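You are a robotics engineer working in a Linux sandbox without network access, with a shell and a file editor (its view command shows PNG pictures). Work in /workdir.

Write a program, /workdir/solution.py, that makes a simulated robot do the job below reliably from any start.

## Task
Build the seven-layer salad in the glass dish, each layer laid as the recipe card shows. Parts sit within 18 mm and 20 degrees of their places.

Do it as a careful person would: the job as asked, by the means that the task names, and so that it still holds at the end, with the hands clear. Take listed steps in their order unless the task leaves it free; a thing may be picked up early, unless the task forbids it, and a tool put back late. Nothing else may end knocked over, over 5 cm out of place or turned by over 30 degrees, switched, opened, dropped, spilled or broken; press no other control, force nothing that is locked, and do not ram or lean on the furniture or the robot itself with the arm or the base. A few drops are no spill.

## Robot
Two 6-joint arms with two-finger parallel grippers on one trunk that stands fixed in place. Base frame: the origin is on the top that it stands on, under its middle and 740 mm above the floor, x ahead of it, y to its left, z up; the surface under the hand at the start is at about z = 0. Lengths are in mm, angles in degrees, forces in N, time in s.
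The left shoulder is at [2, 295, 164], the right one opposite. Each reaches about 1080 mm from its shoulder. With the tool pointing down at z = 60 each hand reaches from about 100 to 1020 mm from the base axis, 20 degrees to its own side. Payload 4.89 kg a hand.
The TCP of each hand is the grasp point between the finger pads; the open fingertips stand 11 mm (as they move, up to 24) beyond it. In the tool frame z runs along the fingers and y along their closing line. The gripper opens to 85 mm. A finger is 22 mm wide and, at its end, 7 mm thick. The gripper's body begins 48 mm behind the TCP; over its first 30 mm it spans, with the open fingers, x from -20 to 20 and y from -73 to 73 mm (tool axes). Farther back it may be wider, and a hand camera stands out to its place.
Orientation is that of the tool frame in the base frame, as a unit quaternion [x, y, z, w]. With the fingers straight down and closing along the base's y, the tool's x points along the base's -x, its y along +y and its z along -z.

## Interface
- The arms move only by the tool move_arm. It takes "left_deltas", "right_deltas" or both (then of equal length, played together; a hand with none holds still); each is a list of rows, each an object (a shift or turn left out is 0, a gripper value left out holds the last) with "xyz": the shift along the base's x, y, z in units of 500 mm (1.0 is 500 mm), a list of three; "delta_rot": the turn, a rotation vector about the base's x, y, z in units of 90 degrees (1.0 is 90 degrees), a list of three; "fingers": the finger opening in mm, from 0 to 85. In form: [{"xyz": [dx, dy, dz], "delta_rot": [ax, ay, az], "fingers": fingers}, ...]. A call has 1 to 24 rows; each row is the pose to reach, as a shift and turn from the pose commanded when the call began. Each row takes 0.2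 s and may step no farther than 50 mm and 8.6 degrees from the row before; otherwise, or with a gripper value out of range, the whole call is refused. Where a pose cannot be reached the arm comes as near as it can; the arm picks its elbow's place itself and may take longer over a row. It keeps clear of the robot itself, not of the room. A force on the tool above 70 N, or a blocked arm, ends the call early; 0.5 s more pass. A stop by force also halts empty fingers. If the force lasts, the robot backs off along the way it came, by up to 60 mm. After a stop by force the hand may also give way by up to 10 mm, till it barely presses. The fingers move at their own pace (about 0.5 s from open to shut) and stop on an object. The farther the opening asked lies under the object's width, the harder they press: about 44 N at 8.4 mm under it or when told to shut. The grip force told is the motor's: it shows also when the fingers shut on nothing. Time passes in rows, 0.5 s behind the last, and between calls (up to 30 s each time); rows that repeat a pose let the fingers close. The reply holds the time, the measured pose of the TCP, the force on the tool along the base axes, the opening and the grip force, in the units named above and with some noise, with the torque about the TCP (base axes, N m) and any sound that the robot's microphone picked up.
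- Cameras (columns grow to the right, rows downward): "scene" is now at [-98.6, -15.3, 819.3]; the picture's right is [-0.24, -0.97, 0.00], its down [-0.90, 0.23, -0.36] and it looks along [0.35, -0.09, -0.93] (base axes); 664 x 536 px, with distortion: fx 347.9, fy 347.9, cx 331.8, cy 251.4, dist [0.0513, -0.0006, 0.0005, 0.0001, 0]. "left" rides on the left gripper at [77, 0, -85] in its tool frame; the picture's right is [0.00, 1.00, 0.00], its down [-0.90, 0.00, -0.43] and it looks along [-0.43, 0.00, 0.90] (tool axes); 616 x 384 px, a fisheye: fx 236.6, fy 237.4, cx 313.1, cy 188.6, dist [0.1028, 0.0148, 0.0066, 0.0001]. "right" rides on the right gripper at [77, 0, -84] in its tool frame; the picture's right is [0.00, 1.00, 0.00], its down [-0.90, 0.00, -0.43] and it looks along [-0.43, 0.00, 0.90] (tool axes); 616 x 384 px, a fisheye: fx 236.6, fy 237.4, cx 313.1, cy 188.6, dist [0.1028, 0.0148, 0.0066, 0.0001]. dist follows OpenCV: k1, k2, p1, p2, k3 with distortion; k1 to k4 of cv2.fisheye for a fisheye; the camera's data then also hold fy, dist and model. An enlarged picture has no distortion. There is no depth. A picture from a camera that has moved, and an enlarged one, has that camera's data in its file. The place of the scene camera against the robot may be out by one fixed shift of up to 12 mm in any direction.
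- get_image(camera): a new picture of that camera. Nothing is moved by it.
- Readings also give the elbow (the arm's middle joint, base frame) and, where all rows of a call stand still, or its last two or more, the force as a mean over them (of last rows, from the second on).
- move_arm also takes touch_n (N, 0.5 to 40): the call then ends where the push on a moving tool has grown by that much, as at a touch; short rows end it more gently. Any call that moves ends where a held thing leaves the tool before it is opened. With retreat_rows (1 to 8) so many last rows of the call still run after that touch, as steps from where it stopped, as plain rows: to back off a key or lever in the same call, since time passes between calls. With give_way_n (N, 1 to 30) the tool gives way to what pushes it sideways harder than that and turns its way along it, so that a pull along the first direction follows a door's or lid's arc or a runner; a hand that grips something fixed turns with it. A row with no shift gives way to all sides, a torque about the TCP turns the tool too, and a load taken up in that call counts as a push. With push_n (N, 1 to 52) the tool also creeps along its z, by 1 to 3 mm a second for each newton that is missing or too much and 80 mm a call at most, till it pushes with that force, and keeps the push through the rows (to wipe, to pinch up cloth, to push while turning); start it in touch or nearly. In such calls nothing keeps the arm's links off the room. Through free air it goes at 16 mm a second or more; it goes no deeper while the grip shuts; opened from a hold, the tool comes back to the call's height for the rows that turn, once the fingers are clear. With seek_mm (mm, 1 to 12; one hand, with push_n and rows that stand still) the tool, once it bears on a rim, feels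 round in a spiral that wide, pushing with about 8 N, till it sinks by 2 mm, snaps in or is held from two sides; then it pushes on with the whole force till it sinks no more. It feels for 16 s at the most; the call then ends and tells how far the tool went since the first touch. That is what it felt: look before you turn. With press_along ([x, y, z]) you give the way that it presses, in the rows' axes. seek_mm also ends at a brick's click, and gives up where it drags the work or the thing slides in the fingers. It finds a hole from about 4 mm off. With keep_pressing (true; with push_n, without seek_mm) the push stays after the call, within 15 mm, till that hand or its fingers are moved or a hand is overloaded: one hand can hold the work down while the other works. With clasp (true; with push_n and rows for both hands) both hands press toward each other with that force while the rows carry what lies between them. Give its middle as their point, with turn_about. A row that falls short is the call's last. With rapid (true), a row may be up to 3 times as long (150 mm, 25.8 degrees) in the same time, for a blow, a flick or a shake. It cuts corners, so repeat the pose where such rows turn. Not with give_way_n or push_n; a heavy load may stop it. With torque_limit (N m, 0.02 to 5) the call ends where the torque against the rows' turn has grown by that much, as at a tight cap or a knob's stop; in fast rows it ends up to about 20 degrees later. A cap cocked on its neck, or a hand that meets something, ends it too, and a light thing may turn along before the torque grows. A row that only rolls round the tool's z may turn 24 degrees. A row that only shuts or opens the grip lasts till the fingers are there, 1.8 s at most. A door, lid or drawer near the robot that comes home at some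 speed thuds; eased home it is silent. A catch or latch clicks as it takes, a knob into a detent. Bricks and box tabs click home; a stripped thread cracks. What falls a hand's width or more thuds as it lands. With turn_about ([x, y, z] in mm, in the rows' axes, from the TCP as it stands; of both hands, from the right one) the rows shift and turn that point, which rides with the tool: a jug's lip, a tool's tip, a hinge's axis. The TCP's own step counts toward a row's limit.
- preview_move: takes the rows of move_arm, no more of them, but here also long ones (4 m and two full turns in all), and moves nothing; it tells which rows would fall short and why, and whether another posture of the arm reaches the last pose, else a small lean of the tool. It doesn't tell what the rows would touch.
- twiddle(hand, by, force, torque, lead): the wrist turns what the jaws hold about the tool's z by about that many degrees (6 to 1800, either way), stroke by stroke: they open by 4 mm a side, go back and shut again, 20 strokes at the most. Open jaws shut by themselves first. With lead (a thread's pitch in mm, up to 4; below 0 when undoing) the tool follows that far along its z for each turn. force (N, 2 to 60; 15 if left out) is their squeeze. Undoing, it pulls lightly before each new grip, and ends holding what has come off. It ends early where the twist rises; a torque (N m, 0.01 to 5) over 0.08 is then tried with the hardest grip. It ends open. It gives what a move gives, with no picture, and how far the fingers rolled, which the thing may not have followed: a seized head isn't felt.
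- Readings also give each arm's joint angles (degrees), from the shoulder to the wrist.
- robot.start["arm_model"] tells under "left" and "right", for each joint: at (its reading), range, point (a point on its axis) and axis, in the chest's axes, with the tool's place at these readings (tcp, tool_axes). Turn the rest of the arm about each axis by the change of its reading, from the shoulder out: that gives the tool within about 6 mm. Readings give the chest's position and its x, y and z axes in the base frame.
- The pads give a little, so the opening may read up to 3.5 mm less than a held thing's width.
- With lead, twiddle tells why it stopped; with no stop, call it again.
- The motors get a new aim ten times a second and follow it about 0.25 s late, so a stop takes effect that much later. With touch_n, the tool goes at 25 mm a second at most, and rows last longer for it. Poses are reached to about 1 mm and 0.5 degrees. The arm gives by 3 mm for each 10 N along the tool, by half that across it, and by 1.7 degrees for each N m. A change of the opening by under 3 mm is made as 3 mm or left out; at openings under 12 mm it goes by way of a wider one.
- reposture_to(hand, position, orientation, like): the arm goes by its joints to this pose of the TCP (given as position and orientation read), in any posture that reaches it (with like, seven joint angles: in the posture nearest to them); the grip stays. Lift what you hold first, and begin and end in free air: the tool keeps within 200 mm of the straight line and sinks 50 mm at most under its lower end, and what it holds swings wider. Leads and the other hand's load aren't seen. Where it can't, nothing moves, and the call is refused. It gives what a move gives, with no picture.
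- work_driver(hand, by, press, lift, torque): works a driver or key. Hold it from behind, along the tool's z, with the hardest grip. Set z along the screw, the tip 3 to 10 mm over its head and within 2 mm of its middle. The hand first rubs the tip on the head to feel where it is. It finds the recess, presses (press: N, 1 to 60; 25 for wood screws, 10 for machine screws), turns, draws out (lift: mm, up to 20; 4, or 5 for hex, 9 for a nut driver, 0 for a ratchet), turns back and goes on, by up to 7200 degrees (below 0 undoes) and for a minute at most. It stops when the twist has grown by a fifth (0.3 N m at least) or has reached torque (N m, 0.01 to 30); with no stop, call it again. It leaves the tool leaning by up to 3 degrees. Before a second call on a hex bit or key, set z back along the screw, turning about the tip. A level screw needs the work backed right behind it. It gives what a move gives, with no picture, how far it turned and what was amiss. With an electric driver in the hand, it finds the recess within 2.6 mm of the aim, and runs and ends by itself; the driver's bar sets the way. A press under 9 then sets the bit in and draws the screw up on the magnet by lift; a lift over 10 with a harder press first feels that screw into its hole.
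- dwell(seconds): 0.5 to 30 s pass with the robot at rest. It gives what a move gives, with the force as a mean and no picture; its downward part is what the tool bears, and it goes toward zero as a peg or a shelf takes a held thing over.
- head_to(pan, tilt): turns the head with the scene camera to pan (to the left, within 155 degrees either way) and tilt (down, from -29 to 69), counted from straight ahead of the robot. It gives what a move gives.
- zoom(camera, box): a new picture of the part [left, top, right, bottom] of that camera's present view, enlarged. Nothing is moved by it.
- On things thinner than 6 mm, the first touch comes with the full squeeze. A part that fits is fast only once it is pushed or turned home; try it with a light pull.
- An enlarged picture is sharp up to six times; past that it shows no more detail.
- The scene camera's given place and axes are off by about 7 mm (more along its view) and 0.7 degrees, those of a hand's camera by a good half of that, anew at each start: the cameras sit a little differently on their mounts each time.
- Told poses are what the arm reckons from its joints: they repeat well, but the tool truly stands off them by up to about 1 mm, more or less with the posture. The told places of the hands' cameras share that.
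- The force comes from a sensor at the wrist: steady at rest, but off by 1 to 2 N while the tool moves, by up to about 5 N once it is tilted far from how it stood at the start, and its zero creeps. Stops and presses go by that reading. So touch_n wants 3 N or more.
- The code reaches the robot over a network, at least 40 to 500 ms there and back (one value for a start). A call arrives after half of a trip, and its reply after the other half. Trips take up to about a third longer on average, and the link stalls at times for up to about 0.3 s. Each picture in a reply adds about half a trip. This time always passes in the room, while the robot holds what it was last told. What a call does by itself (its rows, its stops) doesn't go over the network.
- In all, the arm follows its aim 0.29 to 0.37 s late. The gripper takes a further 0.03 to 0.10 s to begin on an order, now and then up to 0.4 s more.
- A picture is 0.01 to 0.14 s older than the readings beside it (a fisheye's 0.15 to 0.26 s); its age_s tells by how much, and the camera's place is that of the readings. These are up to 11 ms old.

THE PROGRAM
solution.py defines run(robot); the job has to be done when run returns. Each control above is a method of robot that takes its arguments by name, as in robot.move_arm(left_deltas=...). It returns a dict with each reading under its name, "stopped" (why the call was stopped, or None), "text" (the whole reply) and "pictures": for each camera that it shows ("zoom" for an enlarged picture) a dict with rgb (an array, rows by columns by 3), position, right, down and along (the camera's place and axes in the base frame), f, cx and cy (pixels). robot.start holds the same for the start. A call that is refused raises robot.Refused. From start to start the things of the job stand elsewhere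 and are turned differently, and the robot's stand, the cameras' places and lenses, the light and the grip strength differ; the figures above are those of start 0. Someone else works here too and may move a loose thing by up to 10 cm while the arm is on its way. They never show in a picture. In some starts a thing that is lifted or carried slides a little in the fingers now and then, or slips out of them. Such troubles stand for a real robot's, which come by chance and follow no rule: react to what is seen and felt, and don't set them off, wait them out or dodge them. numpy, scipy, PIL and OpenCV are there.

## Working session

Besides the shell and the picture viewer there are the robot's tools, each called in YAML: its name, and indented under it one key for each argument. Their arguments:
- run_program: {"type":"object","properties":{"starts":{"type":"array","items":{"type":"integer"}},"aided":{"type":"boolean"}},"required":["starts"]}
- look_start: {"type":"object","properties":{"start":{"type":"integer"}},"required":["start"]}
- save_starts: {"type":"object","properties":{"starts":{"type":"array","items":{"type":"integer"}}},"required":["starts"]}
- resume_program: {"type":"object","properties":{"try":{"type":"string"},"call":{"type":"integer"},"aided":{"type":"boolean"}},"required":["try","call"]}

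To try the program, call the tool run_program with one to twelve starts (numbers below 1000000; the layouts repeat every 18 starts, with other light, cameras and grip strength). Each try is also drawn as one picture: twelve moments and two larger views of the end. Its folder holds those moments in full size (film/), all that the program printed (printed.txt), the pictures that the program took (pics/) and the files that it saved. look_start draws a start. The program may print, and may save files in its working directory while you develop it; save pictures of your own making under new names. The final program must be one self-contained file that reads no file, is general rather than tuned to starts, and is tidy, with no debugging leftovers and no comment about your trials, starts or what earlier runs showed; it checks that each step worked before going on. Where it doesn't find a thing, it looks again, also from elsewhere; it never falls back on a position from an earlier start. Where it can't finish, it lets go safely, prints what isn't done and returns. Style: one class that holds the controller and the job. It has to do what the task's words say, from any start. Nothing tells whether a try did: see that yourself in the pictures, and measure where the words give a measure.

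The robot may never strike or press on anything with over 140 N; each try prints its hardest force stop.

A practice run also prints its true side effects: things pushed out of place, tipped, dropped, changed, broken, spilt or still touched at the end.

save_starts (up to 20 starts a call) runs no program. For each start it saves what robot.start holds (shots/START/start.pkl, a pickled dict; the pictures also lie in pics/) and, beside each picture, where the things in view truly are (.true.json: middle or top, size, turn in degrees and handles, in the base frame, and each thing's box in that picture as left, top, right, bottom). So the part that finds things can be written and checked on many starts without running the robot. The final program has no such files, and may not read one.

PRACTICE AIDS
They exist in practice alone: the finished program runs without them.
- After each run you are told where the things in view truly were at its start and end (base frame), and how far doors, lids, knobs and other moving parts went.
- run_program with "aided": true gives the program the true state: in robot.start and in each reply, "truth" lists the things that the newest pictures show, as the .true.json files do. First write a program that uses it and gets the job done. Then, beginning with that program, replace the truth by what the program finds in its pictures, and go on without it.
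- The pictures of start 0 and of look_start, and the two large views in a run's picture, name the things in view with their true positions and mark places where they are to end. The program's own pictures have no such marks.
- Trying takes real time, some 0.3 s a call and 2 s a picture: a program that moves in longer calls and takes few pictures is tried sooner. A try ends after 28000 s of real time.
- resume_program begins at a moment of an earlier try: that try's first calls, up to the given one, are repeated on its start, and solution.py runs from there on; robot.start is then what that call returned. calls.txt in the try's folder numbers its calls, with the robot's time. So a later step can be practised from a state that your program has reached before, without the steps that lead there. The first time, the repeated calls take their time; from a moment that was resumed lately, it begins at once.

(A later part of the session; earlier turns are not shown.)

View /workdir/tmp/b.png

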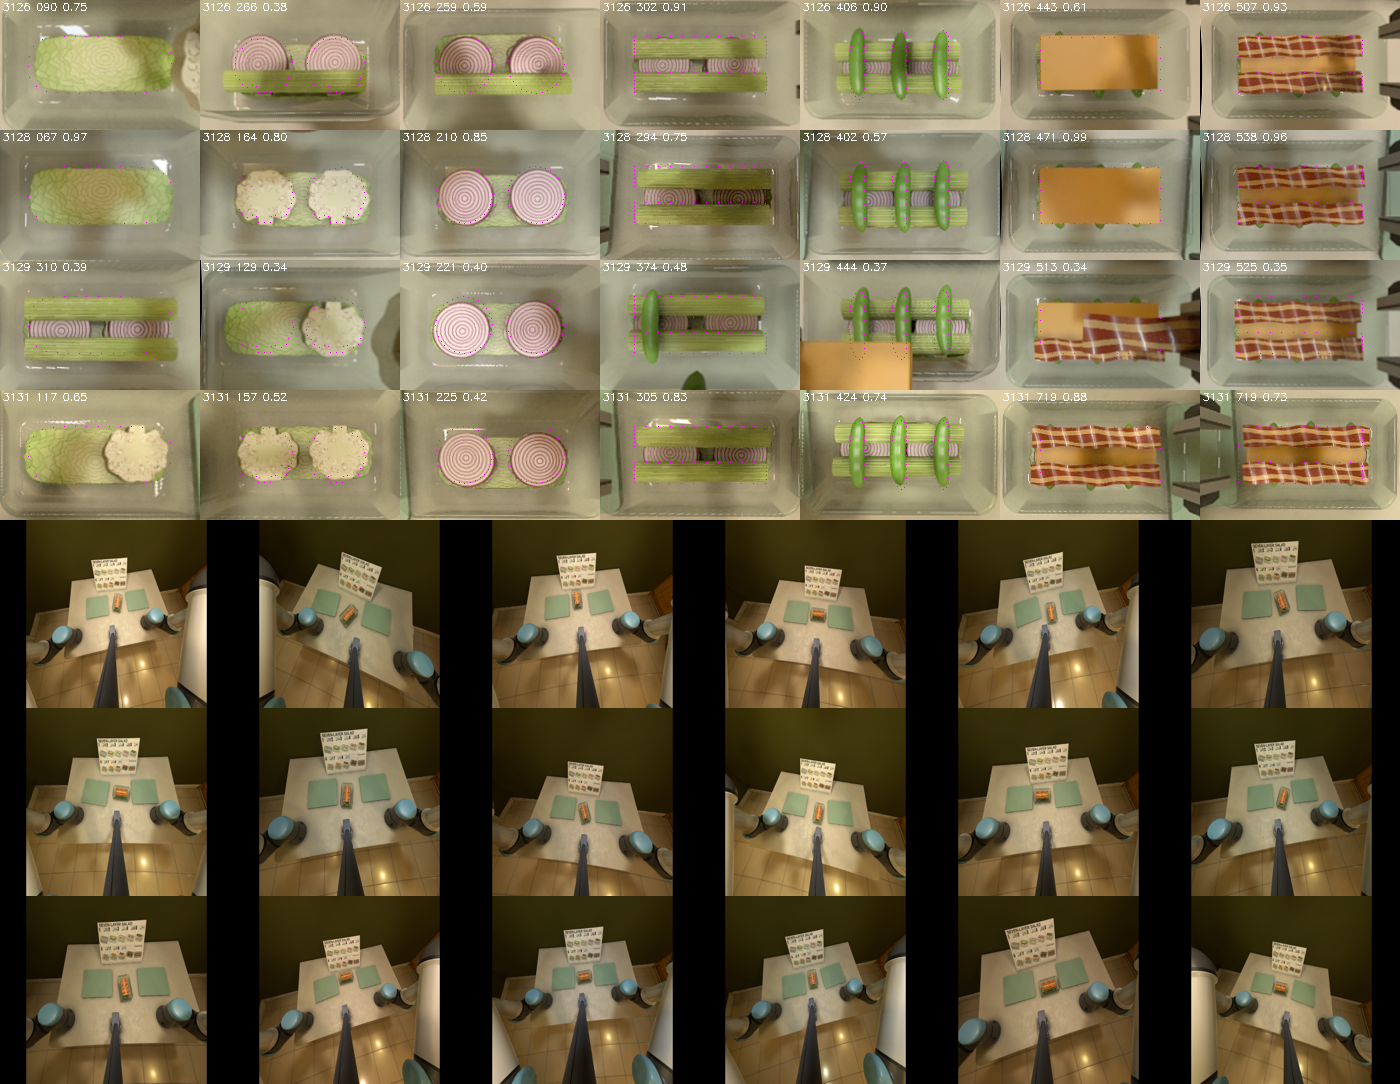

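```bash
cd /workdir && md5sum solution.py && python3 -c "import ast;t=ast.parse(open('solution.py').read());print([(type(n).__name__,n.name) for n in t.body if isinstance(n,(ast.ClassDef,ast.FunctionDef))])" && wc -l solution.py && grep -nE "open\(|pickle|truth|imwrite|np\.load|np\.save" solution.py | head
```

```text
040d06d2e51ab336935d864b9f2b9fc5  solution.py
[('FunctionDef', 'at'), ('FunctionDef', 'frame'), ('FunctionDef', 'pose_of'), ('FunctionDef', 'carry'), ('FunctionDef', 'compose'), ('FunctionDef', 'inverse'), ('FunctionDef', 'upright'), ('FunctionDef', 'wrap'), ('FunctionDef', 'tilt_of'), ('FunctionDef', 'apart'), ('FunctionDef', 'outside'), ('FunctionDef', 'path_through'), ('FunctionDef', 'turns_along'), ('FunctionDef', 'round_about'), ('FunctionDef', 'rounded'), ('FunctionDef', 'mirrored'), ('FunctionDef', 'make_kind'), ('FunctionDef', 'turn_off'), ('FunctionDef', 'without'), ('FunctionDef', 'shell'), ('FunctionDef', 'distance'), ('FunctionDef', 'floor_under'), ('FunctionDef', 'dropped'), ('FunctionDef', 'rests'), ('FunctionDef', 'clearance'), ('FunctionDef', 'finger_reach'), ('FunctionDef', 'hand_parts'), ('FunctionDef', 'hand_points'), ('FunctionDef', 'from_base'), ('FunctionDef', 'off_bases'), ('FunctionDef', 'heading'), ('FunctionDef', 'off_shoulder'), ('FunctionDef', 'unwound'), ('FunctionDef', 'may_reach'), ('FunctionDef', 'wide_way'), ('FunctionDef', 'detour'), ('FunctionDef', 'lift_from'), ('FunctionDef', 'tones'), ('FunctionDef', 'view_of'), ('FunctionDef', 'project'), ('FunctionDef', 'sample'), ('FunctionDef', 'in_sight'), ('FunctionDef', 'copied'), ('FunctionDef', 'hide'), ('FunctionDef', 'merge'), ('FunctionDef', 'silhouette'), ('FunctionDef', 'find_edges'), ('FunctionDef', 'fit'), ('FunctionDef', 'coloured'), ('FunctionDef', 'shows_colour'), ('FunctionDef',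 'edge_share'), ('FunctionDef', 'support'), ('FunctionDef', 'groove'), ('FunctionDef', 'search'), ('FunctionDef', 'detect'), ('ClassDef', 'SaladMaker'), ('FunctionDef', 'run')]
1395 solution.py
```

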